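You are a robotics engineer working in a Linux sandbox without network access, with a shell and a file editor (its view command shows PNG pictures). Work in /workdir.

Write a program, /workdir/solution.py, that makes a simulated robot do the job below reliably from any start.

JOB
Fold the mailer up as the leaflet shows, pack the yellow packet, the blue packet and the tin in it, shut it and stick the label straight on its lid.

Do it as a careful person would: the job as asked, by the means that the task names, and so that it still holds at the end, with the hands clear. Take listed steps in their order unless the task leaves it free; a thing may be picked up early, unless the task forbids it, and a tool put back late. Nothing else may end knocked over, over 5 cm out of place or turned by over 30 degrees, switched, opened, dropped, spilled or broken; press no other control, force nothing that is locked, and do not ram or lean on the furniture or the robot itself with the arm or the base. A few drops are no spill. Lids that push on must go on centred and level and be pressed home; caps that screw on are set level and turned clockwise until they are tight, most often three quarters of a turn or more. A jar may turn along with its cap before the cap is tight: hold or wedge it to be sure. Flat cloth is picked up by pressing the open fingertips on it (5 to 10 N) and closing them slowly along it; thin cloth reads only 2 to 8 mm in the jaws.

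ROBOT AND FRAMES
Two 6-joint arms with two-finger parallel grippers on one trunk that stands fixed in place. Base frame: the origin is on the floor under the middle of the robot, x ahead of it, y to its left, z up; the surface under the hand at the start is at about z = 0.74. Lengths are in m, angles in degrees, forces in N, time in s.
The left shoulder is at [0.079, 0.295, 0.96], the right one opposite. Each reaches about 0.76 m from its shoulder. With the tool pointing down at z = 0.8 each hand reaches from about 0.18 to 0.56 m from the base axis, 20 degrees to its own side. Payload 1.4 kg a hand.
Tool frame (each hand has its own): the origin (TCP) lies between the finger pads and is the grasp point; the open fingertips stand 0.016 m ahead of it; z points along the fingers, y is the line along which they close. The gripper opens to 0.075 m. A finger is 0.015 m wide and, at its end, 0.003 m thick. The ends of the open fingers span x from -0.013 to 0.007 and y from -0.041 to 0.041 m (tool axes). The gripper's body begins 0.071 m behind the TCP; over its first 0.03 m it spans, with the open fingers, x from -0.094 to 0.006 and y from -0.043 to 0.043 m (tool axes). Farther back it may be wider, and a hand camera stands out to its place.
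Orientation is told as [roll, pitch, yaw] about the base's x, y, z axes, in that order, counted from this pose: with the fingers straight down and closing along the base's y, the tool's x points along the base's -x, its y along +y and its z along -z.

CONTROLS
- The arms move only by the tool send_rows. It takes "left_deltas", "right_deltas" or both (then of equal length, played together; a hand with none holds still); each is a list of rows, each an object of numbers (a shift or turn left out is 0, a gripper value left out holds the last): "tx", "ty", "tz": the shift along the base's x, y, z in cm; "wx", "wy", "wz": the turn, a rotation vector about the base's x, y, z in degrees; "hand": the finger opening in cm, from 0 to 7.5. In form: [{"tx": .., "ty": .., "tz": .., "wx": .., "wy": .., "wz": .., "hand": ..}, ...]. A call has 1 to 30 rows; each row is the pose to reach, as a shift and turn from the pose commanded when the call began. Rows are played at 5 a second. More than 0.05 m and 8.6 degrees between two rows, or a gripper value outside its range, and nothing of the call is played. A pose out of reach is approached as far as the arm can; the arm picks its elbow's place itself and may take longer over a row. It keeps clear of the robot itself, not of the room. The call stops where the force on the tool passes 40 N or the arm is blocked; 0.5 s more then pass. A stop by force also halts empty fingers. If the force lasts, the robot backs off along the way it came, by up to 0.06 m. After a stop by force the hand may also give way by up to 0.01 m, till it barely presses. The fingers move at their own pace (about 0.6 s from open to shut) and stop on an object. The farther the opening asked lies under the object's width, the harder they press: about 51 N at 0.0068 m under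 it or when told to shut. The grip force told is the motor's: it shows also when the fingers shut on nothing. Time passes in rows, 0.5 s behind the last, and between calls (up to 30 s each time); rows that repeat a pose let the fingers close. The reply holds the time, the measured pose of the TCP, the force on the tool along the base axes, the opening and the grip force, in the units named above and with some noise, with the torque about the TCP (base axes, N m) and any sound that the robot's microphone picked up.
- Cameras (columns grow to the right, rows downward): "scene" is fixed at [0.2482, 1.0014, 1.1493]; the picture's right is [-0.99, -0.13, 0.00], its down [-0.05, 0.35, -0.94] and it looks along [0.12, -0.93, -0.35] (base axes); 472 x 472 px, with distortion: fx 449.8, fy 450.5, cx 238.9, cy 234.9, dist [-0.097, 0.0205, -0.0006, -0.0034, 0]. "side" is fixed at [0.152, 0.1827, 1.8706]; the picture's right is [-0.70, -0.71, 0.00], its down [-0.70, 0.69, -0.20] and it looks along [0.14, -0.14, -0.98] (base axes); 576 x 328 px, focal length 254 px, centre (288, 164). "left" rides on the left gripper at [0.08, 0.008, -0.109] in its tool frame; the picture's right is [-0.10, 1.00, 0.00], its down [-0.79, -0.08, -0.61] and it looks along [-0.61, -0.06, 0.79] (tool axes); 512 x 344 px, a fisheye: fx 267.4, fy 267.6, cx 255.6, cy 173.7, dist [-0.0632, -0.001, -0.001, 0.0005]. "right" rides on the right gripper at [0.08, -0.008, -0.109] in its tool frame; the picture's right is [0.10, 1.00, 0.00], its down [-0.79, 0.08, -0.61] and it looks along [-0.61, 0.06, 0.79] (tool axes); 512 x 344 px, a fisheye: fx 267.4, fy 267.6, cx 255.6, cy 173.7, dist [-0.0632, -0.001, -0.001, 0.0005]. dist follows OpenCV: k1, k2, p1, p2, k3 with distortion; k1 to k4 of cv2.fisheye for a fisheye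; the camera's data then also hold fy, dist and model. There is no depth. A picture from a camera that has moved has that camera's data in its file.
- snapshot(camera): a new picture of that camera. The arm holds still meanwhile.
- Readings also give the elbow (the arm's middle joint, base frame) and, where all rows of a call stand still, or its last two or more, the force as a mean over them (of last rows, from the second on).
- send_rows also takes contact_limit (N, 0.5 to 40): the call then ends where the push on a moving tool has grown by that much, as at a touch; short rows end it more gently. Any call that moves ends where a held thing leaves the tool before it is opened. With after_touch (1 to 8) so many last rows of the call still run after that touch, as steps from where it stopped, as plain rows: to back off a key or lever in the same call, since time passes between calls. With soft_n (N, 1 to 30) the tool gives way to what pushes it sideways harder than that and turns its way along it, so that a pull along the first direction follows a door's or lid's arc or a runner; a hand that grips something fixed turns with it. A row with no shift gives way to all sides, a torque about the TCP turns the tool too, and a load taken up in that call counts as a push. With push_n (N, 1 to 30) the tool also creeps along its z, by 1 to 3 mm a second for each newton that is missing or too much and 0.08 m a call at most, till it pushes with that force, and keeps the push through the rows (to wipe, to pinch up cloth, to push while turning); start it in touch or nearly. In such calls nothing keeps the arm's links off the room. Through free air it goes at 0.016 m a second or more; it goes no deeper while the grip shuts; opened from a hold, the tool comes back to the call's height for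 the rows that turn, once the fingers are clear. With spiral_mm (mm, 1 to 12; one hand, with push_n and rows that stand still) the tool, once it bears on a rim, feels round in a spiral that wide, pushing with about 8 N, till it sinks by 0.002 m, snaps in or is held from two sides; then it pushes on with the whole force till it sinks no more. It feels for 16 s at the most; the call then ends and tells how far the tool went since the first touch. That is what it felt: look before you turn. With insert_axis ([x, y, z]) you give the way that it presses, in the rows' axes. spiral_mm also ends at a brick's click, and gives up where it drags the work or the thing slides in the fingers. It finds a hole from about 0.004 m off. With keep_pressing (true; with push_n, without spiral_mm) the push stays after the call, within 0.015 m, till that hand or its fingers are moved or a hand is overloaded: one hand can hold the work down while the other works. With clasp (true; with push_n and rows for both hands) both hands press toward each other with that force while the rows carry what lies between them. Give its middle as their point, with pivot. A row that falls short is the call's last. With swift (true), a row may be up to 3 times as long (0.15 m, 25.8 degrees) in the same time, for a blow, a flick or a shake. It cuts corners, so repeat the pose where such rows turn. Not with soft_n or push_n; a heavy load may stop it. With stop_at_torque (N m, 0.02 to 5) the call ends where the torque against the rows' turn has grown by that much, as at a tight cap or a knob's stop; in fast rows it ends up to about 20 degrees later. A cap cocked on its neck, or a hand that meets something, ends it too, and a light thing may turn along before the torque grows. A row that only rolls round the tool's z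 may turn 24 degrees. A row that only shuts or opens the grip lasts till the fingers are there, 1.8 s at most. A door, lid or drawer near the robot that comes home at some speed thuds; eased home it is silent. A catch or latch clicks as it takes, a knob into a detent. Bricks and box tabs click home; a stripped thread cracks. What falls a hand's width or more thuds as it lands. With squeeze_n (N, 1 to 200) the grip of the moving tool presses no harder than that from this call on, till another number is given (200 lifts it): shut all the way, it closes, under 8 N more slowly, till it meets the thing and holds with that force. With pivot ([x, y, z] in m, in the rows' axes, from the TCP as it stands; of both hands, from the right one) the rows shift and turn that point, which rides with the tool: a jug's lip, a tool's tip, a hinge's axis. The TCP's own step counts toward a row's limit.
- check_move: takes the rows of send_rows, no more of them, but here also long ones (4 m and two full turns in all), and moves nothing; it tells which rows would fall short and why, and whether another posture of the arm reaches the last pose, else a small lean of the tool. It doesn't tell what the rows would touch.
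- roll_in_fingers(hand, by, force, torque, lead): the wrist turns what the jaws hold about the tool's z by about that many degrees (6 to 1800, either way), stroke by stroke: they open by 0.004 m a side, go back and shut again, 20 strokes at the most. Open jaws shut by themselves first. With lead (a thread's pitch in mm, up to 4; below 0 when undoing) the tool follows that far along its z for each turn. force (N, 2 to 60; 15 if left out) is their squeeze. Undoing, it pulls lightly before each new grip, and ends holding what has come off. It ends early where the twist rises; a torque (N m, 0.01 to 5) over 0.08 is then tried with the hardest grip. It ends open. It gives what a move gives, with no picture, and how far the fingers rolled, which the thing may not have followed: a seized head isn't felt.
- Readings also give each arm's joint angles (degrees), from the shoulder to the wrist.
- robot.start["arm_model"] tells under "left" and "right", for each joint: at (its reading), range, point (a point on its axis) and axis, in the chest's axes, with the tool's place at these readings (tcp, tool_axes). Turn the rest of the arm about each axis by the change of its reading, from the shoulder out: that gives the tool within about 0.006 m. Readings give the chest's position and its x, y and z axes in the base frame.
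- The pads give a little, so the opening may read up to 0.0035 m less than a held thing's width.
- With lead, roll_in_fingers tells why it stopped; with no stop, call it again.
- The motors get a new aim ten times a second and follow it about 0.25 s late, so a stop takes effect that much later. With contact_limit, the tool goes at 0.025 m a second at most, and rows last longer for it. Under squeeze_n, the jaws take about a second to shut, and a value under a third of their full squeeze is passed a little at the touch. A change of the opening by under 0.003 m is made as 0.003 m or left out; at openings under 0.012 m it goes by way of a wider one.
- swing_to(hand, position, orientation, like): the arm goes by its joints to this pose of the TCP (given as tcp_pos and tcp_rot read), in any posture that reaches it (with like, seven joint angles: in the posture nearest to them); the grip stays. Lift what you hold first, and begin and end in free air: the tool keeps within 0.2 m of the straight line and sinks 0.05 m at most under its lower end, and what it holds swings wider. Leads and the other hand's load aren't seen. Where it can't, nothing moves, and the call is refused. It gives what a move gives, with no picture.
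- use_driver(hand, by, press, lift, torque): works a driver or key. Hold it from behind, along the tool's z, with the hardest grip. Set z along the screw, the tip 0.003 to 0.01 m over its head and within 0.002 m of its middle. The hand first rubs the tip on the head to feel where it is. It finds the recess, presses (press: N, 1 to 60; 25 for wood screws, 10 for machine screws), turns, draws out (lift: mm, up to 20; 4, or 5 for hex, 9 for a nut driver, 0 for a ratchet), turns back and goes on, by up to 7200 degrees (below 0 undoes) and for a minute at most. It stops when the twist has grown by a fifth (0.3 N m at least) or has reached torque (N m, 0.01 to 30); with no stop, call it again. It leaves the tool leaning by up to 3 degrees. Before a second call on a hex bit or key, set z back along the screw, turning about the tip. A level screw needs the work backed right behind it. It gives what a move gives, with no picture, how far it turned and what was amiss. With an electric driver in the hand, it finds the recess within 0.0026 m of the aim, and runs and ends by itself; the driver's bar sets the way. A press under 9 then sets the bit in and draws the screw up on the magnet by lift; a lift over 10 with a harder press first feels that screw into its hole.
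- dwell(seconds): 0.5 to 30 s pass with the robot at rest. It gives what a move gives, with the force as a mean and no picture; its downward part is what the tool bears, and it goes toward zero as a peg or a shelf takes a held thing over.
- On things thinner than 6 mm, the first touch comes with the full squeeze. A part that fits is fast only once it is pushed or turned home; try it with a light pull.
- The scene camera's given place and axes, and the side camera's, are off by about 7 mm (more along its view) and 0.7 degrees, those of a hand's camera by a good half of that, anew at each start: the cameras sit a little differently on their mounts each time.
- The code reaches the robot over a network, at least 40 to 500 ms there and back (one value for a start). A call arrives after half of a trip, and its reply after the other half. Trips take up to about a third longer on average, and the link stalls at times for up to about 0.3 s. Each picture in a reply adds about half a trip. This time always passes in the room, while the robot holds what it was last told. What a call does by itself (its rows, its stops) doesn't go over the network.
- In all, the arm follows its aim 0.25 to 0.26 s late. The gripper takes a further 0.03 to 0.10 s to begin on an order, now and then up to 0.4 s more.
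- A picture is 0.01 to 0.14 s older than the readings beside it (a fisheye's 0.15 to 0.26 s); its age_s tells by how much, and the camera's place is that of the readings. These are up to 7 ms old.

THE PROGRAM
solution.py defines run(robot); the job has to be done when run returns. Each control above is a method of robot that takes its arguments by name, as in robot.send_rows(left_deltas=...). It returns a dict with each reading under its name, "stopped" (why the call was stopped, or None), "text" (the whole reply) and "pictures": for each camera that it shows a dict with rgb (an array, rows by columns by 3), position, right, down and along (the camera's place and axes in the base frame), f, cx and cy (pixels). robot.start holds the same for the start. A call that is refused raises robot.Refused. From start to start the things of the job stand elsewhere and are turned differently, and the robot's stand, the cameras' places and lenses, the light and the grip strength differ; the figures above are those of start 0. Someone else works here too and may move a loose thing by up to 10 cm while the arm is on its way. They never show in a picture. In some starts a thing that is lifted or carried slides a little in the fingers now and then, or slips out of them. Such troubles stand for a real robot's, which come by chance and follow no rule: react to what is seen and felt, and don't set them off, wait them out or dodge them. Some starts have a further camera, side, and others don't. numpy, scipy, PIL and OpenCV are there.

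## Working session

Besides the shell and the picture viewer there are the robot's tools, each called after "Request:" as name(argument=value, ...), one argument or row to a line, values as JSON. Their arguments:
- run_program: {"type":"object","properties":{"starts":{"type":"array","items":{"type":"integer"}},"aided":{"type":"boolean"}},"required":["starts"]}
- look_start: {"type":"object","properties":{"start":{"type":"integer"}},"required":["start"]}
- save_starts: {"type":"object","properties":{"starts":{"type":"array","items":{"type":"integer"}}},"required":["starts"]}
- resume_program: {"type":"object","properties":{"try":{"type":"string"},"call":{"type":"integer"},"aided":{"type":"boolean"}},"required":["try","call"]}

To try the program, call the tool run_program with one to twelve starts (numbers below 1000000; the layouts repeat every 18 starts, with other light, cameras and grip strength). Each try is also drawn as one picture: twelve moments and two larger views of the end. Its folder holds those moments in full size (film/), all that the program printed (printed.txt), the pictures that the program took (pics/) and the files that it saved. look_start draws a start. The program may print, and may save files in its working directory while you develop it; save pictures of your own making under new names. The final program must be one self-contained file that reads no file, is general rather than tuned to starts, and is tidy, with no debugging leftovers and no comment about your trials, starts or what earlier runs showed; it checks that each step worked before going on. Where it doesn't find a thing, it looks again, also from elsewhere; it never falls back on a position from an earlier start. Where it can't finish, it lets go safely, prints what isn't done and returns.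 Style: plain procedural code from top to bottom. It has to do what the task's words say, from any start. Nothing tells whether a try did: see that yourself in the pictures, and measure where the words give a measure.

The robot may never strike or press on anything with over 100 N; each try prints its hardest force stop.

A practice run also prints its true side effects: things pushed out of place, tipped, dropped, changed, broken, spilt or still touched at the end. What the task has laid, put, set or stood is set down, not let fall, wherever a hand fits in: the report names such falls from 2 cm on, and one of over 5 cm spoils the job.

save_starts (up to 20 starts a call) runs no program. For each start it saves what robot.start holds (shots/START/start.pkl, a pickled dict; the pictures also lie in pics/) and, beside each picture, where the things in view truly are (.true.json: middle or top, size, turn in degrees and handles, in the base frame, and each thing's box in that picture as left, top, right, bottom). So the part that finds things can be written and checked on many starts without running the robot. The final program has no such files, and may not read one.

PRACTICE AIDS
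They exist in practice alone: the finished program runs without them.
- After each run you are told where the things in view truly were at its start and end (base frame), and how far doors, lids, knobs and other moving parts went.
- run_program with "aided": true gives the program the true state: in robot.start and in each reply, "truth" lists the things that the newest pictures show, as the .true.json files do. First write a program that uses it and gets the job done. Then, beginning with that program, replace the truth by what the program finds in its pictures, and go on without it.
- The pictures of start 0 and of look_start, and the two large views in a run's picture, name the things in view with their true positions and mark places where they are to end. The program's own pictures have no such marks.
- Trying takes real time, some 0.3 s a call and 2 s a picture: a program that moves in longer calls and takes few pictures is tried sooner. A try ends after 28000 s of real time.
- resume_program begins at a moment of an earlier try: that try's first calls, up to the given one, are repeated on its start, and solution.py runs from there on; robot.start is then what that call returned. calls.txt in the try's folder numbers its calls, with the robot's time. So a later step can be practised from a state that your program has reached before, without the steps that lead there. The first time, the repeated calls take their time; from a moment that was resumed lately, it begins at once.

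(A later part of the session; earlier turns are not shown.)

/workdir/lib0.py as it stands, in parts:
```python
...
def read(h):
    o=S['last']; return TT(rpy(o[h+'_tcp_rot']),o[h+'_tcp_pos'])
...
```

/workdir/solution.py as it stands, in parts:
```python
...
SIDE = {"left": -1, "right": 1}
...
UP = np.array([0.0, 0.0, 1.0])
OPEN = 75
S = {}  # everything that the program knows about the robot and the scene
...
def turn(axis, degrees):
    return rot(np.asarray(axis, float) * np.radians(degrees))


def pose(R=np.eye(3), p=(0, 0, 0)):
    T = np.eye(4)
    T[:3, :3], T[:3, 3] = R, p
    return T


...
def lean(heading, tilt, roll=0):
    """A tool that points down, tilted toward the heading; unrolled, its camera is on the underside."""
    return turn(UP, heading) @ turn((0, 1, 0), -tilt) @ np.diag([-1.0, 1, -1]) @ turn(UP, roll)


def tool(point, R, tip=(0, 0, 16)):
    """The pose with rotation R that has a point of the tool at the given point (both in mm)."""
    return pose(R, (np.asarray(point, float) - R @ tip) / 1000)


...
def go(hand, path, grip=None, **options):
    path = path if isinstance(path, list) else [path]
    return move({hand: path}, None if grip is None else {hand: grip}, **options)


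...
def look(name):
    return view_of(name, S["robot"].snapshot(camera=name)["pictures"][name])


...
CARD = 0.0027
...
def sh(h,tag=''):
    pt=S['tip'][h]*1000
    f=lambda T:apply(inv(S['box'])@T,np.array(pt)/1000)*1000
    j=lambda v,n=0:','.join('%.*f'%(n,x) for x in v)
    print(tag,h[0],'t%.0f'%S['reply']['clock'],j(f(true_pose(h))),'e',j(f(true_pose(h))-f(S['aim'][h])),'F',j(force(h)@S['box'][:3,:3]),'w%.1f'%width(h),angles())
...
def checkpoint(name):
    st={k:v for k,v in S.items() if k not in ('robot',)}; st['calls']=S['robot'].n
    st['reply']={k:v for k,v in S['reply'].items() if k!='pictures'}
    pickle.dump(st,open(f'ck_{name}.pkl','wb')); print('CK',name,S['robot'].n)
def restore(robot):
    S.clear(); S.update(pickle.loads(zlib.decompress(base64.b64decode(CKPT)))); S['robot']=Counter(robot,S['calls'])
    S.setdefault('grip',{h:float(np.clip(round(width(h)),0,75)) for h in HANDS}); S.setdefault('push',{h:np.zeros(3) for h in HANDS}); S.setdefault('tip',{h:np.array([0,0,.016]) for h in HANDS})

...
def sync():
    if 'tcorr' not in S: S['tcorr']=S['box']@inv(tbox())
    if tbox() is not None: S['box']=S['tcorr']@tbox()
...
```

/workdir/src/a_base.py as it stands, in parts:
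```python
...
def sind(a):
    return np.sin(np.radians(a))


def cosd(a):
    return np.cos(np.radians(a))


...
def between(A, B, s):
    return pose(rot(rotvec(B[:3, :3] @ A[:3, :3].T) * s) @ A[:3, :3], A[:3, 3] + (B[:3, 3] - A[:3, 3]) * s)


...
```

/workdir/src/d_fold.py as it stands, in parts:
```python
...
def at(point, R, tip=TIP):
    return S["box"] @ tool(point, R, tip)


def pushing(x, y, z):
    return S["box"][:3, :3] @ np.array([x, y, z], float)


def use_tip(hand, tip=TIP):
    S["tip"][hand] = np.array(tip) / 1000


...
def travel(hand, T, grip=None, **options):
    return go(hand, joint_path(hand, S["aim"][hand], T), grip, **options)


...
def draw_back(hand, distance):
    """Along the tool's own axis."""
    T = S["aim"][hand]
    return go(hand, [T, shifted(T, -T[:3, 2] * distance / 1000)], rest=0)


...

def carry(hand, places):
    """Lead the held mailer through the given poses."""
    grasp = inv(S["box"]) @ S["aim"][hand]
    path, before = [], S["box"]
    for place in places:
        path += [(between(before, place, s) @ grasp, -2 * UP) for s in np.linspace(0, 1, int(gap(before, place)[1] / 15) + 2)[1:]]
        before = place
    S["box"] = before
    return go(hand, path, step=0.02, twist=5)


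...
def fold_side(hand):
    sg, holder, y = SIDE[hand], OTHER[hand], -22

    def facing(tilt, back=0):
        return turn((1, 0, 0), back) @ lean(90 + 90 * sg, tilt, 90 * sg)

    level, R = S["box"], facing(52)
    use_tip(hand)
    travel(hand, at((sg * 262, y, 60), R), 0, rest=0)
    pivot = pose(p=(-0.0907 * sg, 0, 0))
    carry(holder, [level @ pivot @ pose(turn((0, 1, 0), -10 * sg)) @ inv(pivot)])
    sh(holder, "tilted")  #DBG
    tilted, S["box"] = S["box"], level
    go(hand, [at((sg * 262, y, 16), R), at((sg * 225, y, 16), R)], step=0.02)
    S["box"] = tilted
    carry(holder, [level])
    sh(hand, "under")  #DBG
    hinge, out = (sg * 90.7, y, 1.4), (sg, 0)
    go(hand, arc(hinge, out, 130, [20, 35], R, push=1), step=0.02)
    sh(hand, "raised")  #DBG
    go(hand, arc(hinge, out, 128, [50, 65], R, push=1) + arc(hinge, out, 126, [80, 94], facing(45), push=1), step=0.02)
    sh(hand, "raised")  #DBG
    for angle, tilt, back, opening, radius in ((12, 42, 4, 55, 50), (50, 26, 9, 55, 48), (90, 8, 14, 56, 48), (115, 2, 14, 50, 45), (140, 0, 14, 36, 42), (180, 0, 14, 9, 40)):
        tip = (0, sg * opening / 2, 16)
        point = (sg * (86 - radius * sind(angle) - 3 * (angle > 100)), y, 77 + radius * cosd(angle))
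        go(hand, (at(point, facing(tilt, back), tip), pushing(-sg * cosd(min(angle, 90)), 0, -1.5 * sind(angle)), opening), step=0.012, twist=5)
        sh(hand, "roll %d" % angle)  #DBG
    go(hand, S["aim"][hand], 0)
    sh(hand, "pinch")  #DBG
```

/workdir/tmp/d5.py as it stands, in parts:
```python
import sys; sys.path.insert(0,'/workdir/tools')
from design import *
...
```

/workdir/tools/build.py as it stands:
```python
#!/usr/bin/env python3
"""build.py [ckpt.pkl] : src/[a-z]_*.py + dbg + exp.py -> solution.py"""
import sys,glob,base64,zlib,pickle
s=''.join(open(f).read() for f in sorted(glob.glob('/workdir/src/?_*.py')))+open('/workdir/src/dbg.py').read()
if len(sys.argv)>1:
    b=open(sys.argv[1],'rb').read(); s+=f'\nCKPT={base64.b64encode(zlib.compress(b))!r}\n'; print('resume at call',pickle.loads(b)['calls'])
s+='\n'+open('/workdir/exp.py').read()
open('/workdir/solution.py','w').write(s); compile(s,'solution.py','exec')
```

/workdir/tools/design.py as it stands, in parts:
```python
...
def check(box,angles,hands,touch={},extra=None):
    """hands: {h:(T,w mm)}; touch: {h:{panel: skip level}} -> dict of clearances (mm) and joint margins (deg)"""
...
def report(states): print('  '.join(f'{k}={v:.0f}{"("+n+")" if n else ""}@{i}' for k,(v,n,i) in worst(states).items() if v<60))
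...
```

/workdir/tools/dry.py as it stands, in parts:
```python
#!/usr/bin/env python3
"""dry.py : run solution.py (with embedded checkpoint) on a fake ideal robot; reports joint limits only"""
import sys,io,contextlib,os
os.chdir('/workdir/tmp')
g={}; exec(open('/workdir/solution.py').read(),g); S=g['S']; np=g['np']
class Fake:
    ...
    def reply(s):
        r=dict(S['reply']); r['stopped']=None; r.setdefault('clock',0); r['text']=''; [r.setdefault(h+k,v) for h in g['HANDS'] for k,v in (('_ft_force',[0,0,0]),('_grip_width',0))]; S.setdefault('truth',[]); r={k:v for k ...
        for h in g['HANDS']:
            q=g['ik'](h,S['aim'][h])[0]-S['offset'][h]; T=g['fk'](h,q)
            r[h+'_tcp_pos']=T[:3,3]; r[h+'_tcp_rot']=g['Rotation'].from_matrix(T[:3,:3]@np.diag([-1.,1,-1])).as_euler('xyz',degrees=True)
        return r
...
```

Request:
resume_program(
  try="039_start5",
  call=131,
  aided=true,
)

```text
start 5: the program ran to its end; ended at 354 s after 12 calls; force stops 0; side effects: refill right side is still touched; refill right inner is still touched; refill left dust is still touched; picture: runs/040_start5/film.png
truly, at the start (base frame, m): mailer middle [0.397, -0.002, 0.741], turned 6.0 degrees; packet middle [0.563, 0.312, 0.748], turned 127.0 degrees; mailer inside top [0.397, 0.002, 0.743], turned 6.0 degrees; packet middle [0.331, 0.41, 0.748], turned 55.0 degrees; tin middle [0.487, 0.504, 0.748], turned 121.0 degrees; label middle [0.266, -0.317, 0.815], turned -97.0 degrees; label feeder middle [0.304, -0.322, 0.777], turned -97.0 degrees; mailer tuck flap middle [0.369, 0.261, 0.741], turned to -0.0 degrees (shut 90.0, open 0.0); mailer left lid wing middle [0.272, 0.164, 0.741], turned to 0.0 degrees (shut 90.0, open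 0.0); mailer lid middle [0.378, 0.176, 0.741], turned to -0.0 degrees (shut 90.0, open 0.0); mailer left back ear middle [0.277, 0.074, 0.741], turned to 0.0 degrees (shut 90.0, open 0.0); mailer back wall middle [0.388, 0.088, 0.741], turned to -0.0 degrees (shut 90.0, open 0.0); mailer right lid wing middle [0.484, 0.187, 0.741], turned to 0.0 degrees (shut 90.0, open 0.0); mailer right back ear middle [0.499, 0.098, 0.741], turned to 0.0 degrees (shut 90.0, open 0.0); mailer left outer wall middle [0.27, -0.016, 0.741], turned to -0.0 degrees (shut 90.0, open 0.0); mailer left front ear middle [0.296, -0.103, 0.741], turned to -0.0 degrees (shut 90.0, open 0.0)
truly, at the end (base frame, m): mailer middle [0.396, 0.167, 0.743], turned -73.0 degrees; packet middle [0.563, 0.312, 0.748], turned 127.0 degrees; mailer inside top [0.399, 0.169, 0.744], turned -73.0 degrees; packet middle [0.311, 0.439, 0.748], turned 31.0 degrees; tin middle [0.487, 0.504, 0.748], turned 121.0 degrees; label middle [0.266, -0.317, 0.815], turned -97.0 degrees; mailer right inner wall middle [0.418, 0.095, 0.785], turned to 110.3 degrees (shut 90.0, open 0.0); mailer right outer wall middle [0.423, 0.08, 0.778], turned to 89.7 degrees (shut 90.0, open 0.0); mailer left lid wing middle [0.443, 0.282, 0.868], turned to 49.7 degrees (shut 90.0, open 0.0); mailer right front ear middle [0.39, 0.073, 0.779], turned to 89.5 degrees (shut 90.0, open 0.0); mailer right wall top middle [0.422, 0.082, 0.817], turned to 52.3 degrees (shut 90.0, open 0.0); mailer right back ear middle [0.464, 0.096, 0.783], turned to 89.8 degrees (shut 90.0, open 0.0); mailer front wall middle [0.341, 0.15, 0.779], turned to 84.6 degrees (shut 90.0, open 0.0); mailer back wall middle [0.46, 0.187, 0.777], turned to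 68.5 degrees (shut 90.0, open 0.0); mailer left back ear middle [0.427, 0.293, 0.777], turned to -0.8 degrees (shut 90.0, open 0.0); mailer lid middle [0.49, 0.195, 0.86], turned to 1.6 degrees (shut 90.0, open 0.0)
truly, parts that move: mailer tuck flap turns from 90 (shut) to 0 (open) degrees: -0 at the start, -0 to -0 on the way, -0 at the end; mailer left lid wing turns from 90 (shut) to 0 (open) degrees: 0 at the start, 0 to 59.9 on the way, 49.7 at the end; mailer lid turns from 90 (shut) to 0 (open) degrees: -0 at the start, -0 to 7.4 on the way, 1.6 at the end; mailer left back ear turns from 90 (shut) to 0 (open) degrees: 0 at the start, -0.9 to 0 on the way, -0.8 at the end; mailer back wall turns from 90 (shut) to 0 (open) degrees: -0 at the start, -0 to 68.5 on the way, 68.5 at the end; mailer right lid wing turns from 90 (shut) to 0 (open) degrees: 0 at the start, 0 to 0 on the way, 0 at the end; mailer right back ear turns from 90 (shut) to 0 (open) degrees: 0 at the start, 0 to 90 on the way, 89.8 at the end; mailer left outer wall turns from 90 (shut) to 0 (open) degrees: -0 at the start, -0 to 0.4 on the way, 0 at the end
free l t331 -73,-58,93 e -1,-1,0 F -1,1,-1 w45.5 row=90 riw=117 rfe=90 rwt=60 rbe=90 fw=89 bw=64 |404 172 741 -79 t0
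[ 0.1156 -0.9858 -0.1215]
behind l t338 -120,131,111 e 0,-0,-1 F -0,3,-0 w0.0 row=90 riw=118 rfe=90 rwt=60 rbe=90 fw=85 bw=64 |404 172 741 -79 t0
pushed l t341 -123,37,133 e -3,6,-1 F -2,4,-0 w0.0 row=90 riw=119 llw=57 rfe=90 rwt=61 rbe=90 fw=85 bw=64 lid=7 |394 174 743 -72 t2
press 8 r t343 85,-51,80 e -4,-4,7 F 2,-3,12 w11.8 row=90 riw=119 llw=58 rfe=90 rwt=61 rbe=90 fw=85 bw=64 lid=6 |395 174 743 -73 t2
press 16 r t345 85,-51,78 e -3,-4,5 F 1,-3,19 w11.7 row=90 riw=118 llw=59 rfe=90 rwt=61 rbe=90 fw=85 bw=64 lid=5 |395 174 743 -73 t1
press 24 r t347 86,-54,75 e -2,-6,2 F -0,-2,26 w11.8 row=90 riw=118 llw=59 rfe=90 rwt=62 rbe=90 fw=85 bw=64 lid=5 |395 174 743 -73 t1
off r t351 85,-49,82 e -4,-1,9 F 1,-3,5 w11.7 row=90 riw=118 llw=60 rfe=90 rwt=61 rbe=90 fw=85 bw=64 lid=5 |395 174 742 -73 t1
CK palm 142
open r t353 83,-49,84 e -5,-1,11 F 1,-1,1 w29.8 riw=110 row=90 llw=50 rfe=90 rwt=52 rbe=90 fw=85 bw=68 |396 167 743 -73 t1
```

```bash
cd /workdir
python3 - <<'E'
s=open('src/d_fold.py').read()
s=s.replace('''((12, 42, 4, 55, 50), (50, 26, 9, 55, 48), (90, 8, 14, 56, 48), (115, 2, 14, 50, 45), (140, 0, 14, 36, 42), (180, 0, 14, 9, 40))''','''((12, 42, 4, 58, 50), (50, 26, 9, 62, 46), (90, 8, 14, 62, 42), (115, 2, 14, 58, 42), (140, 0, 14, 42, 42), (180, 0, 14, 11, 40))''')
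s=s.replace('''    go(hand, S["aim"][hand], 0)
    sh(hand, "pinch")  #DBG
''','')
s=s.replace('''def carry(hand''','''def hold_lid(hand):
    """Take the lid by its upper corner and stand the back wall upright."""
    sg = SIDE[hand]

    def grasp(angle, back=0):
        R = lean(90 + 90 * sg, 50, 180)
        hinge = pose(p=(0, 0.054, CARD / 2))
        return S["box"] @ hinge @ pose(turn((1, 0, 0), angle - 90)) @ tool(np.array([62 * sg, 0, 158]) - R[:, 2] * back, R)

    use_tip(hand)
    travel(hand, grasp(75, 80), OPEN, rest=0)
    go(hand, grasp(75), step=0.02)
    go(hand, grasp(75), 0)
    sh(hand, "lid")  #DBG
    go(hand, [(grasp(a), -3 * UP) for a in (75, 85, 93)], step=0.01)
    sh(hand, "upright")  #DBG


def carry(hand''')
open('src/d_fold.py','w').write(s)
E
cat > exp.py <<'E'
def run(robot):
    restore(robot); robot=S['robot']; sync()
    go('left',S['aim']['left'],45); draw_back('left',70); sh('left','free')
    go('left',at((-170,-20,210),lean(0,45,-40)),rest=0)
    hold_lid('left'); sync(); checkpoint('lid')
    fold_side('right'); checkpoint('pinch'); look('scene')
    go('right',S['aim']['right'],8); sh('right','8'); go('right',S['aim']['right'],30);  sh('right','30'); checkpoint('side')
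E
python3 tools/build.py runs/037_start5/ck_ears.pkl && python3 tools/dry.py
cat > tools/trace.py <<'E'
"""trace.py: run solution.py on the ideal robot, recording all true waypoints; check(angles_fn) gives clearances"""
import sys,io,contextlib,os
sys.path.insert(0,'/workdir/tools')
import design as D
import numpy as np
def record(patch=None):
    os.chdir('/workdir/tmp'); g={}; exec(open('/workdir/solution.py').read(),g); S=g['S']; log=[]; tag=['start']
    class Fake:
        start={}; Refused=Exception
        def reply(s):
            r=dict(S['reply']); r['stopped']=None; r['text']=''; r={k:v for k,v in r.items() if 'out of reach' not in k}
            for h in g['HANDS']:
                T=g['fk'](h,g['ik'](h,S['aim'][h])[0]-S['offset'][h])
                r[h+'_tcp_pos']=T[:3,3]; r[h+'_tcp_rot']=g['Rotation'].from_matrix(T[:3,:3]@np.diag([-1.,1,-1])).as_euler('xyz',degrees=True)
                r[h+'_grip_width']=max(S['grip'][h],2.5)/1000
            return r
        def send_rows(s,**k): return s.reply()
        def dwell(s,**k): return s.reply()
    g['look']=lambda n:None; g['sync']=lambda:None; g['checkpoint']=lambda n:None
    g['sh']=lambda h,t='':log.append(t)
    move=g['move']
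    def move2(paths,grips=None,**o):
        S['grip'].update(grips or {}); cur={h:(S['aim'][h],S['grip'][h]) for h in g['HANDS']}
        for i in range(max(map(len,paths.values()))):
            nxt=dict(cur)
            for h,p in paths.items():
                e=p[min(i,len(p)-1)]; e=e if isinstance(e,tuple) else (e,0); nxt[h]=(e[0],e[2] if len(e)>2 else cur[h][1])
            n=int(max(max(g['gap'](cur[h][0],nxt[h][0])[0]/.02,g['gap'](cur[h][0],nxt[h][0])[1]/8) for h in cur))+1
            for s in np.arange(1,n+1)/n: log.append((S['box'].copy(),{h:(g['between'](cur[h][0],nxt[h][0],s),cur[h][1]+(nxt[h][1]-cur[h][1])*s) for h in cur}))
            cur=nxt
        return move(paths,None,**o)
    g['move']=move2
    if patch: patch(g)
    with contextlib.redirect_stdout(io.StringIO()): g['run'](Fake())
    seg=[];cur=[]
    for e in log:
        if isinstance(e,str): seg.append((e,cur)); cur=[]
        else: cur.append(e)
    return [s for s in seg+[('end',cur)] if s[1]]
def show(fn,patch=None):
    """fn(tag)->(angles,touch)"""
    for tag,st in record(patch):
        a,t=fn(tag); print('%-10s'%tag,end=' '); D.report([(b,a,h,t) for b,h in st])
E
cat > tmp/t1.py <<'E'
import sys; sys.path.insert(0,'/workdir/tools')
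from trace import *
def fn(tag):
    a={'front':86,'back':72 if tag in('free','lid') else 90,'right front ear':85,'right back ear':85}
    side={'right '+k:3 for k in('outer','top','inner','front ear','back ear')}
    return a,{'left':{'front':3*(tag=='free'),'lid':3*(tag!='free'),'tuck':3*(tag!='free'),'left wing':3*(tag!='free')},'right':side}
show(fn)
E
mv tools/trace.py tools/tracer.py; sed -i 's/from trace /from tracer /' tmp/t1.py; python3 tmp/t1.py
```

```text
resume at call 109
limits: 23 ['#DBG limit left [-23.  31.  80.  89.  46. -27.]', '#DBG limit left [-23.  32.  78.  89.  46. -22.]'] ['#DBG limit left [-18.  53.  63.  89.  43.  77.]'] {'left': -13, 'right': 30}
free       l card=17(left front ear)@4  l joint=37(q6)@5  r table=51@0  r joint=43(q5)@0
lid        l card=23(left front ear)@0  l joint=-13(q4)@36  r table=51@0  r joint=43(q5)@0
upright    l joint=10(q4)@0  r card=54(right wing)@0  r table=51@0  r joint=43(q5)@0
tilted     l joint=28(q4)@14  r card=57(right wing)@0  r table=48@2  r joint=36(q5)@12
under      l joint=28(q4)@0  r table=30@2  r joint=36(q5)@0
raised     l joint=38(q5)@0  r table=45@0  r joint=36(q5)@0
raised     l joint=38(q5)@0  r card=5(right wing)@7  r joint=37(q5)@0
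roll 12    l joint=38(q5)@0  r card=3(right wing)@0  r joint=50(q5)@0
roll 50    l joint=38(q5)@0  r card=-3(tuck)@2  r joint=46(far)@2
roll 90    l joint=38(q5)@0  r card=-3(tuck)@0  r joint=35(far)@2
roll 115   l joint=38(q5)@0  r card=1(right wing)@0  r joint=28(far)@0
roll 140   l joint=38(q5)@0  r card=2(right wing)@0  r joint=27(far)@0
roll 180   l joint=38(q5)@0  r card=2(lid)@0  r joint=32(far)@0
8          l joint=38(q5)@0  r card=2(lid)@0  r joint=32(far)@0
30         l joint=38(q5)@0  r card=2(lid)@0  r joint=32(far)@0
```

```bash
cd /workdir && sed -i 's/R = lean(90 + 90 \* sg, 50, 180)/R = lean(90 + 90 * sg, 30, 180)/; s/((12, 42, 4, 58, 50), (50, 26, 9, 62, 46), (90, 8, 14, 62, 42), (115, 2, 14, 58, 42), (140, 0, 14, 42, 42), (180, 0, 14, 11, 40))/((12, 42, 12, 58, 50), (50, 26, 17, 62, 46), (90, 8, 20, 62, 42), (115, 2, 20, 58, 42), (140, 0, 20, 42, 42), (180, 0, 20, 11, 40))/; s/arc(hinge, out, 126, \[80, 94\], facing(45), push=1)/arc(hinge, out, 126, [80, 94], facing(45, 10), push=1)/; s/sg, holder, y = SIDE\[hand\], OTHER\[hand\], -22/sg, holder, y = SIDE[hand], OTHER[hand], -24/' src/d_fold.py && sed -i "s/lean(0,45,-40)/lean(10,25,-40)/" exp.py && python3 tools/build.py runs/037_start5/ck_ears.pkl && python3 tmp/t1.py
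```

```text
resume at call 109
free       l card=17(left front ear)@4  l joint=37(q6)@5  r table=51@0  r joint=43(q5)@0
lid        l card=24(left front ear)@0  l joint=-21(q4)@33  r table=51@0  r joint=43(q5)@0
upright    l joint=5(q4)@0  r card=54(right wing)@0  r table=51@0  r joint=43(q5)@0
tilted     l joint=29(q6)@0  r card=57(right wing)@0  r table=48@2  r joint=36(q5)@11
under      l joint=29(q6)@6  r table=30@2  r joint=36(q5)@0
raised     l joint=29(q6)@0  r table=45@0  r joint=36(q5)@0
raised     l joint=29(q6)@0  r card=16(right wing)@7  r joint=37(q5)@0
roll 12    l joint=29(q6)@0  r card=13(right wing)@1  r joint=54(q5)@0
roll 50    l joint=29(q6)@0  r card=7(tuck)@2  r joint=57(far)@2
roll 90    l joint=29(q6)@0  r card=8(tuck)@0  r joint=45(far)@2
roll 115   l joint=29(q6)@0  r card=11(right wing)@0  r joint=39(far)@0
roll 140   l joint=29(q6)@0  r card=12(lid)@0  r joint=38(far)@0
roll 180   l joint=29(q6)@0  r card=12(lid)@0  r joint=43(far)@0
8          l joint=29(q6)@0  r card=12(lid)@0  r joint=43(far)@0
30         l joint=29(q6)@0  r card=12(lid)@0  r joint=43(far)@0
```

```bash
cd /workdir && python3 - <<'E'
s=open('src/d_fold.py').read()
a=s.index('    def grasp(angle, back=0):'); b=s.index('def carry(hand')
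s=s[:a]+'''    def grasp(y, angle, back=0):
        R = turn((1, 0, 0), angle - 90) @ lean(90 + 90 * sg, 30, 180)
        return at(np.array([62 * sg, y, 158]) - R[:, 2] * back, R)

    use_tip(hand)
    travel(hand, grasp(88, 90, 80), OPEN, rest=0)
    go(hand, grasp(88, 88), step=0.02)
    go(hand, [(grasp(88, 88), np.zeros(3), w) for w in (60, 45, 30, 20, 10, 0)])
    sh(hand, "lid")  #DBG
    go(hand, [(grasp(88, 88), -3 * UP), (grasp(46, 93), -3 * UP)], step=0.01)
    sh(hand, "upright")  #DBG


'''+s[b:]
open('src/d_fold.py','w').write(s)
E
python3 tools/build.py runs/037_start5/ck_ears.pkl && python3 tmp/t1.py | head -4
```

```text
resume at call 109
free       l card=17(left front ear)@4  l joint=37(q6)@5  r table=51@0  r joint=43(q5)@0
lid        l card=24(left front ear)@0  l joint=10(q4)@33  r table=51@0  r joint=43(q5)@0
upright    l joint=25(q4)@0  r card=54(right wing)@0  r table=51@0  r joint=43(q5)@0
tilted     l joint=29(q6)@0  r card=57(right wing)@0  r table=48@2  r joint=36(q5)@11
```

Request:
resume_program(
  try="037_start5",
  call=109,
  aided=true,
)

```text
start 5: the program ran to its end; ended at 344 s after 22 calls; force stops 0; side effects: refill lid is still touched; refill flap is still touched; refill left dust is still touched; refill right roll is still touched; refill right inner is still touched; picture: runs/041_start5/film.png
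truly, at the start (base frame, m): mailer middle [0.397, -0.002, 0.741], turned 6.0 degrees; packet middle [0.563, 0.312, 0.748], turned 127.0 degrees; mailer inside top [0.397, 0.002, 0.743], turned 6.0 degrees; packet middle [0.331, 0.41, 0.748], turned 55.0 degrees; tin middle [0.487, 0.504, 0.748], turned 121.0 degrees; label middle [0.266, -0.317, 0.815], turned -97.0 degrees; label feeder middle [0.304, -0.322, 0.777], turned -97.0 degrees; mailer tuck flap middle [0.369, 0.261, 0.741], turned to -0.0 degrees (shut 90.0, open 0.0); mailer left lid wing middle [0.272, 0.164, 0.741], turned to 0.0 degrees (shut 90.0, open 0.0); mailer lid middle [0.378, 0.176, 0.741], turned to -0.0 degrees (shut 90.0, open 0.0); mailer left back ear middle [0.277, 0.074, 0.741], turned to 0.0 degrees (shut 90.0, open 0.0); mailer back wall middle [0.388, 0.088, 0.741], turned to -0.0 degrees (shut 90.0, open 0.0); mailer right lid wing middle [0.484, 0.187, 0.741], turned to 0.0 degrees (shut 90.0, open 0.0); mailer right back ear middle [0.499, 0.098, 0.741], turned to 0.0 degrees (shut 90.0, open 0.0); mailer left outer wall middle [0.27, -0.016, 0.741], turned to -0.0 degrees (shut 90.0, open 0.0); mailer left front ear middle [0.296, -0.103, 0.741], turned to -0.0 degrees (shut 90.0, open 0.0)
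truly, at the end (base frame, m): mailer middle [0.406, 0.178, 0.742], turned -77.0 degrees; packet middle [0.563, 0.312, 0.748], turned 127.0 degrees; mailer inside top [0.41, 0.179, 0.743], turned -77.0 degrees; packet middle [0.316, 0.439, 0.748], turned 34.0 degrees; tin middle [0.487, 0.504, 0.748], turned 121.0 degrees; label middle [0.266, -0.317, 0.815], turned -97.0 degrees; mailer right wall top middle [0.426, 0.091, 0.818], turned to 19.0 degrees (shut 90.0, open 0.0); mailer right inner wall middle [0.423, 0.105, 0.854], turned to 1.8 degrees (shut 90.0, open 0.0); mailer right outer wall middle [0.426, 0.09, 0.778], turned to 90.3 degrees (shut 90.0, open 0.0); mailer left lid wing middle [0.437, 0.294, 0.866], turned to -0.8 degrees (shut 90.0, open 0.0); mailer right lid wing middle [0.484, 0.087, 0.866], turned to 0.0 degrees (shut 90.0, open 0.0); mailer right front ear middle [0.391, 0.085, 0.78], turned to 90.1 degrees (shut 90.0, open 0.0); mailer right back ear middle [0.457, 0.1, 0.778], turned to 90.1 degrees (shut 90.0, open 0.0); mailer tuck flap middle [0.455, 0.189, 0.952], turned to -0.3 degrees (shut 90.0, open 0.0); mailer lid middle [0.46, 0.191, 0.867], turned to 8.3 degrees (shut 90.0, open 0.0); mailer front wall middle [0.348, 0.164, 0.777], turned to 81.1 degrees (shut 90.0, open 0.0)
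truly, parts that move: mailer tuck flap turns from 90 (shut) to 0 (open) degrees: -0 at the start, -1.7 to 1.2 on the way, -0.3 at the end; mailer left lid wing turns from 90 (shut) to 0 (open) degrees: 0 at the start, -0.8 to 0.1 on the way, -0.8 at the end; mailer lid turns from 90 (shut) to 0 (open) degrees: -0 at the start, -0 to 10 on the way, 8.3 at the end; mailer left back ear turns from 90 (shut) to 0 (open) degrees: 0 at the start, -1 to 0 on the way, -0.9 at the end; mailer back wall turns from 90 (shut) to 0 (open) degrees: -0 at the start, -0 to 92.7 on the way, 85.6 at the end; mailer right lid wing turns from 90 (shut) to 0 (open) degrees: 0 at the start, 0 to 0 on the way, 0 at the end; mailer right back ear turns from 90 (shut) to 0 (open) degrees: 0 at the start, -1 to 136.4 on the way, 90.1 at the end; mailer left outer wall turns from 90 (shut) to 0 (open) degrees: -0 at the start, -0.1 to 0.1 on the way, 0 at the end
free l t297 -76,-51,92 e -2,-1,-1 F 1,-1,-2 w44.9 rbe=75 fw=85 |399 166 741 -81 t0
lid l t312 -61,85,159 e 1,-3,1 F -0,-0,1 w2.1 lid=8 rbe=75 bw=79 |412 168 742 -81 t0
upright l t314 -62,53,159 e 0,7,1 F -0,2,3 w2.1 rbe=75 bw=93 |409 167 741 -81 t0
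CK lid 116
tilted l t320 -62,43,168 e 1,7,10 F 2,-3,7 w2.1 lid=3 bw=93 |408 170 766 -81 t10
under r t324 225,-25,12 e -0,-1,-4 F 1,1,-1 w0.0 riw=5 rwt=5 lid=3 row=7 bw=91 rbe=75 |404 168 742 -80 t0
raised r t326 196,-26,74 e -1,-2,-2 F 1,-0,-1 w0.0 riw=11 rwt=12 lid=7 row=26 rbe=77 bw=87 |400 167 742 -80 t0
raised r t329 79,-25,128 e -3,-1,1 F 2,-1,0 w0.0 riw=6 rwt=7 lid=6 row=90 rbe=90 fw=81 |399 167 741 -80 t0
roll 12 r t331 96,-22,106 e -1,-2,-1 F 1,0,1 w58.1 riw=10 rwt=11 lid=6 row=90 rbe=90 fw=81 |399 167 741 -80 t0
roll 50 r t333 88,-18,98 e 10,2,5 F 6,-2,3 w60.8 rwt=30 riw=12 row=90 lid=5 rbe=90 fw=81 bw=88 |400 168 741 -79 t0
roll 90 r t335 106,-3,90 e 31,19,17 F 10,-2,7 w60.4 rwt=24 riw=5 row=90 lid=5 rbe=90 fw=81 |404 174 741 -77 t0
roll 115 r t337 105,2,88 e 31,26,30 F 14,-5,9 w56.4 rwt=19 riw=5 row=90 lid=8 rbe=90 fw=81 |405 177 742 -76 t0
roll 140 r t339 98,4,85 e 21,28,40 F 11,-4,11 w41.4 rwt=19 riw=5 row=90 rbe=90 lid=10 fw=81 bw=84 |405 177 742 -76 t0
roll 180 r t340 85,7,82 e -4,31,45 F 1,1,11 w10.8 rwt=19 row=90 rbe=90 lid=8 fw=81 bw=86 |405 177 742 -77 t0
CK pinch 128
8 r t343 83,7,83 e -5,31,46 F 3,-2,11 w8.2 rwt=18 row=90 rfe=90 rbe=90 lid=8 fw=81 |406 178 741 -77 t0
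30 r t344 93,7,82 e 4,31,45 F 6,-3,11 w29.7 rwt=19 row=90 rfe=90 rbe=90 lid=8 fw=81 |406 178 742 -77 t0
CK side 131
```

```bash
cd /workdir && ls runs/041_start5/pics runs/041_start5/film && python3 - <<'E'
from PIL import Image
im=Image.open('runs/041_start5/film.png'); print(im.size)
E
```

```text
runs/041_start5/film:
00_241s.png
01_256s.png
02_256s.png
03_271s.png
04_286s.png
05_306s.png
06_306s.png
07_322s.png
08_340s.png
09_341s.png
10_341s.png
11_344s.png

runs/041_start5/pics:
168_scene.json
168_scene.png
(1280, 1000)
```

View /workdir/runs/041_start5/film.png

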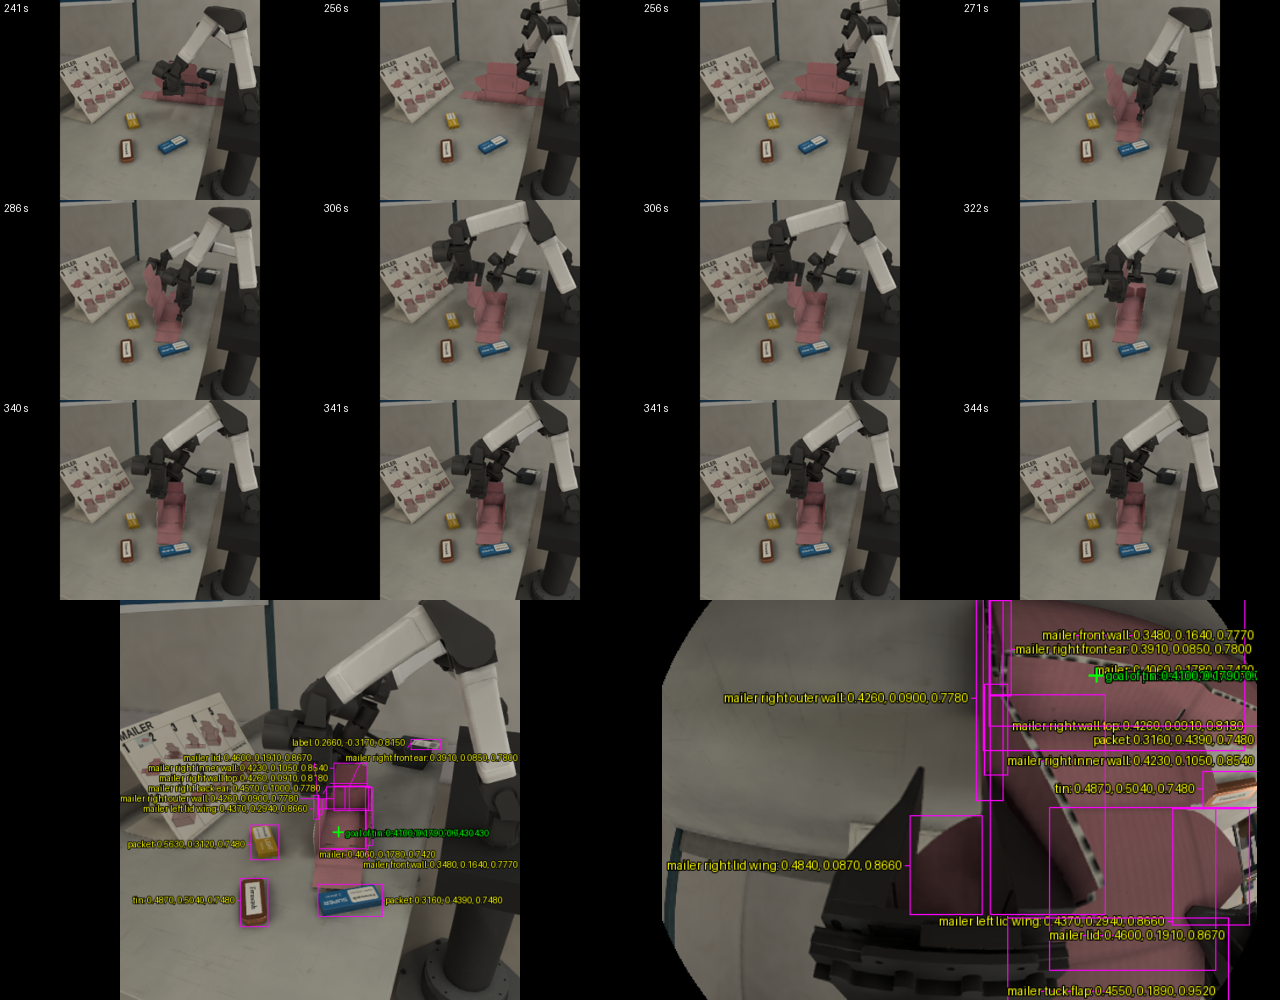

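```bash
cd /workdir && python3 - <<'E'
s=open('src/d_fold.py').read()
s=s.replace('((12, 42, 12, 58, 50), (50, 26, 17, 62, 46), (90, 8, 20, 62, 42), (115, 2, 20, 58, 42), (140, 0, 20, 42, 42), (180, 0, 20, 11, 40))','((12, 42, 12, 75, 58), (35, 32, 15, 75, 58), (60, 22, 18, 75, 57), (90, 8, 20, 75, 56), (115, 2, 20, 68, 54), (140, 0, 20, 48, 50), (160, 0, 20, 30, 45), (180, 0, 20, 11, 40))')
s=s.replace("pushing(-sg * cosd(min(angle, 90)), 0, -1.5 * sind(angle)), opening)","pushing(-2 * sg * cosd(min(angle, 90)), 0, -2 * sind(angle)), opening)")
s=s.replace("(grasp(46, 93), -3 * UP)","(grasp(54, 91), -4 * UP)")
s=s.replace("path += [(between(before, place, s) @ grasp, -2 * UP)","path += [(between(before, place, s) @ grasp, -load * UP)").replace("def carry(hand, places):","def carry(hand, places, load=2):").replace("carry(holder, [level])","carry(holder, [level], 5)")
open('src/d_fold.py','w').write(s)
E
cat > exp.py <<'E'
def run(robot):
    restore(robot); robot=S['robot']; sync()
    go('left',(at((-62,54,158),turn((1,0,0),1)@lean(0,30,180)),-4*UP),step=.005); sh('left','set'); sync()
    fold_side('right'); checkpoint('pinch')
    go('right',S['aim']['right'],8); sh('right','8'); go('right',S['aim']['right'],30);  sh('right','30'); checkpoint('side')
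E
python3 tools/build.py runs/041_start5/ck_lid.pkl && sed -i "s/72 if tag in('free','lid') else 90/90/" tmp/t1.py && python3 tmp/t1.py
```

```text
resume at call 116
set        l joint=29(q6)@0  r card=55(right wing)@0  r table=51@0  r joint=43(q5)@0
tilted     l joint=29(q6)@0  r card=58(right wing)@0  r table=48@2  r joint=36(q5)@12
under      l joint=29(q6)@6  r table=30@2  r joint=36(q5)@0
raised     l joint=29(q6)@0  r table=45@0  r joint=36(q5)@0
raised     l joint=29(q6)@0  r card=16(right wing)@7  r joint=37(q5)@0
roll 12    l joint=29(q6)@0  r card=15(right wing)@0  r joint=53(q5)@0
roll 35    l joint=29(q6)@0  r card=7(tuck)@1  r joint=55(far)@1
roll 60    l joint=29(q6)@0  r card=6(tuck)@0  r joint=50(far)@1
roll 90    l joint=29(q6)@0  r card=9(tuck)@0  r joint=40(far)@1  hands=58@1
roll 115   l joint=29(q6)@0  r card=11(right wing)@0  r joint=34(far)@0  hands=53@0
roll 140   l joint=29(q6)@0  r card=12(right wing)@0  r joint=35(far)@0
roll 160   l joint=29(q6)@0  r card=12(lid)@0  r joint=38(far)@0
roll 180   l joint=29(q6)@0  r card=12(lid)@0  r joint=40(far)@0
8          l joint=29(q6)@0  r card=12(lid)@0  r joint=40(far)@0
30         l joint=29(q6)@0  r card=12(lid)@0  r joint=40(far)@0
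```

Request:
resume_program(
  try="041_start5",
  call=116,
  aided=true,
)

```text
start 5: the program ran to its end; ended at 349 s after 17 calls; force stops 0; side effects: refill lid is still touched; refill flap is still touched; refill left dust is still touched; refill right inner is still touched; picture: runs/042_start5/film.png
truly, at the start (base frame, m): mailer middle [0.397, -0.002, 0.741], turned 6.0 degrees; packet middle [0.563, 0.312, 0.748], turned 127.0 degrees; mailer inside top [0.397, 0.002, 0.743], turned 6.0 degrees; packet middle [0.331, 0.41, 0.748], turned 55.0 degrees; tin middle [0.487, 0.504, 0.748], turned 121.0 degrees; label middle [0.266, -0.317, 0.815], turned -97.0 degrees; label feeder middle [0.304, -0.322, 0.777], turned -97.0 degrees; mailer tuck flap middle [0.369, 0.261, 0.741], turned to -0.0 degrees (shut 90.0, open 0.0); mailer left lid wing middle [0.272, 0.164, 0.741], turned to 0.0 degrees (shut 90.0, open 0.0); mailer lid middle [0.378, 0.176, 0.741], turned to -0.0 degrees (shut 90.0, open 0.0); mailer left back ear middle [0.277, 0.074, 0.741], turned to 0.0 degrees (shut 90.0, open 0.0); mailer back wall middle [0.388, 0.088, 0.741], turned to -0.0 degrees (shut 90.0, open 0.0); mailer right lid wing middle [0.484, 0.187, 0.741], turned to 0.0 degrees (shut 90.0, open 0.0); mailer right back ear middle [0.499, 0.098, 0.741], turned to 0.0 degrees (shut 90.0, open 0.0); mailer left outer wall middle [0.27, -0.016, 0.741], turned to -0.0 degrees (shut 90.0, open 0.0); mailer left front ear middle [0.296, -0.103, 0.741], turned to -0.0 degrees (shut 90.0, open 0.0)
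truly, at the end (base frame, m): mailer middle [0.41, 0.168, 0.742], turned -81.0 degrees; packet middle [0.563, 0.312, 0.748], turned 127.0 degrees; mailer inside top [0.414, 0.169, 0.743], turned -81.0 degrees; packet middle [0.32, 0.433, 0.748], turned 40.0 degrees; tin middle [0.487, 0.504, 0.748], turned 121.0 degrees; label middle [0.266, -0.317, 0.815], turned -97.0 degrees; mailer right front ear middle [0.39, 0.076, 0.779], turned to 89.3 degrees (shut 90.0, open 0.0); mailer right inner wall middle [0.422, 0.095, 0.783], turned to 95.9 degrees (shut 90.0, open 0.0); mailer right outer wall middle [0.425, 0.078, 0.778], turned to 89.0 degrees (shut 90.0, open 0.0); mailer right wall top middle [0.424, 0.081, 0.816], turned to 67.1 degrees (shut 90.0, open 0.0); mailer right back ear middle [0.455, 0.087, 0.778], turned to 89.4 degrees (shut 90.0, open 0.0); mailer left lid wing middle [0.448, 0.283, 0.866], turned to -0.1 degrees (shut 90.0, open 0.0); mailer tuck flap middle [0.463, 0.177, 0.952], turned to 0.9 degrees (shut 90.0, open 0.0); mailer lid middle [0.465, 0.177, 0.867], turned to 3.9 degrees (shut 90.0, open 0.0); mailer front wall middle [0.352, 0.159, 0.777], turned to 82.7 degrees (shut 90.0, open 0.0); mailer right lid wing middle [0.482, 0.072, 0.866], turned to 0.0 degrees (shut 90.0, open 0.0)
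truly, parts that move: mailer tuck flap turns from 90 (shut) to 0 (open) degrees: -0 at the start, -0 to 1.2 on the way, 0.9 at the end; mailer left lid wing turns from 90 (shut) to 0 (open) degrees: 0 at the start, -0.2 to 0.1 on the way, -0.1 at the end; mailer lid turns from 90 (shut) to 0 (open) degrees: -0 at the start, -0 to 8.3 on the way, 3.9 at the end; mailer left back ear turns from 90 (shut) to 0 (open) degrees: 0 at the start, -1 to 0 on the way, -0.8 at the end; mailer back wall turns from 90 (shut) to 0 (open) degrees: -0 at the start, -0 to 89.3 on the way, 86.5 at the end; mailer right lid wing turns from 90 (shut) to 0 (open) degrees: 0 at the start, 0 to 0 on the way, 0 at the end; mailer right back ear turns from 90 (shut) to 0 (open) degrees: 0 at the start, 0 to 90 on the way, 89.4 at the end; mailer left outer wall turns from 90 (shut) to 0 (open) degrees: -0 at the start, -0.1 to -0 on the way, 0 at the end
set l t317 -62,53,159 e -0,-1,1 F 0,-2,5 w2.1 rbe=75 rfe=80 |409 167 742 -81 t0
tilted l t322 -61,57,168 e 1,3,10 F 2,-2,6 w2.1 lid=4 bw=87 |410 169 766 -81 t10
under r t326 227,-27,13 e 2,-3,-3 F 0,0,-1 w0.0 riw=4 rwt=4 row=8 rfe=80 bw=89 rbe=75 |409 168 742 -81 t0
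raised r t328 197,-26,73 e -0,-2,-3 F 1,1,-1 w0.0 riw=11 rwt=12 lid=4 row=25 rfe=80 rbe=76 |409 168 741 -81 t0
raised r t331 79,-24,130 e -3,0,3 F 1,-2,0 w0.0 riw=6 rwt=7 lid=5 rfe=90 row=90 rbe=90 fw=81 |409 168 741 -81 t0
roll 12 r t333 97,-21,111 e -5,-2,2 F 0,0,1 w75.0 riw=11 rwt=12 lid=5 rfe=90 row=90 rbe=90 fw=81 |409 168 741 -81 t0
roll 35 r t335 85,-21,105 e 0,-2,-0 F 2,-0,1 w74.9 riw=14 rwt=26 rfe=90 lid=5 row=90 rbe=90 fw=81 |409 168 741 -81 t0
roll 60 r t337 71,-22,91 e -1,-2,-1 F 3,-2,1 w74.9 rwt=52 riw=14 rfe=90 row=90 lid=5 rbe=90 fw=81 |409 168 741 -81 t0
roll 90 r t339 68,-24,71 e 1,-2,-2 F 3,-2,2 w75.0 rwt=72 riw=24 rfe=90 row=90 rbe=90 lid=5 fw=81 |409 168 741 -81 t0
roll 115 r t340 67,-25,54 e -1,-2,1 F 3,-3,2 w68.3 rfe=90 riw=42 rwt=76 row=90 rbe=90 lid=5 fw=82 |409 168 741 -81 t0
roll 140 r t342 69,-23,42 e -6,1,3 F 1,-1,2 w47.9 rfe=90 riw=56 rwt=79 row=90 rbe=90 fw=82 lid=5 bw=86 |409 168 741 -81 t0
roll 160 r t344 77,-23,36 e -5,1,1 F -2,1,1 w30.0 rfe=90 riw=74 row=90 rwt=82 rbe=90 lid=5 fw=82 bw=86 |409 168 741 -81 t0
#DBG stop left stopped in row 3 (right hand): the held thing left the tool; the commanded pose is now the measured one []
#DBG stop right stopped in row 3 (right hand): the held thing left the tool; the commanded pose is now the measured one []
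roll 180 r t346 86,-22,36 e 0,0,0 F -2,2,-0 w14.5 rfe=89 riw=105 row=90 rwt=69 rbe=89 lid=4 fw=83 |410 167 742 -81 t0
CK pinch 131
8 r t347 87,-22,36 e 1,1,-1 F -2,2,0 w8.7 rfe=90 riw=110 row=90 rwt=70 rbe=90 lid=4 fw=83 |410 169 742 -81 t0
30 r t349 85,-21,36 e -1,1,-0 F -1,0,-0 w29.7 rfe=89 riw=96 row=89 rwt=67 rbe=89 lid=4 fw=83 |410 168 742 -81 t0
CK side 133
```

```bash
cd /workdir
cat > exp.py <<'E'
def run(robot):
    restore(robot); robot=S['robot']; sync(); sg=1; hand='right'
    def facing(tilt, back=0):
        return turn((1, 0, 0), back) @ lean(90 + 90 * sg, tilt, 90 * sg)
    go('left',(S['aim']['left'],-4*UP))
    R=facing(0,20)
    go(hand,at((87.5,-22,36),R),9); sh(hand,'9')
    go(hand,at((87.5,-22,30),R),step=.002); sh(hand,'down')
    go(hand,at((87.5,-22,30),R),25); sh(hand,'25')
    R=facing(0,40)
    go(hand,[at((87.5,0,30),facing(0,30)),at((87.5,18,30),R)],step=.012,twist=5); sh(hand,'tilted')
    go(hand,S['aim'][hand],11); sh(hand,'11')
    go(hand,at((87.5,18,20),R),step=.003); sh(hand,'down')
    use_tip(hand,(6,0,-66))
    T=S['aim'][hand]
    for f in (6,12,20):
        go(hand,(T,pushing(0,0,-f))); sh(hand,'press %d'%f)
    go(hand,T); sh(hand,'off'); checkpoint('palm')
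    go(hand,T,30); sh(hand,'open')
E
python3 tools/build.py runs/042_start5/ck_side.pkl && python3 tmp/t1.py
```

```text
resume at call 133
9          l joint=29(q6)@0  r card=10(lid)@1  r joint=39(far)@1
down       l joint=29(q6)@0  r card=10(lid)@0  r joint=39(far)@0
25         l joint=29(q6)@0  r card=10(lid)@0  r joint=39(far)@0
tilted     l joint=29(q6)@0  r card=7(right wing)@1  r table=55@3  r joint=43(far)@0
11         l joint=29(q6)@0  r card=9(lid)@0  r table=55@0  r joint=55(far)@0
down       l joint=29(q6)@0  r card=9(lid)@0  r table=45@0  r joint=56(far)@0
press 6    l joint=29(q6)@0  r card=9(lid)@0  r table=45@0  r joint=56(far)@0
press 12   l joint=29(q6)@0  r card=9(lid)@0  r table=45@0  r joint=56(far)@0
press 20   l joint=29(q6)@0  r card=9(lid)@0  r table=45@0  r joint=56(far)@0
off        l joint=29(q6)@0  r card=9(lid)@0  r table=45@0  r joint=56(far)@0
open       l joint=29(q6)@0  r card=9(lid)@0  r table=45@0  r joint=56(far)@0
```

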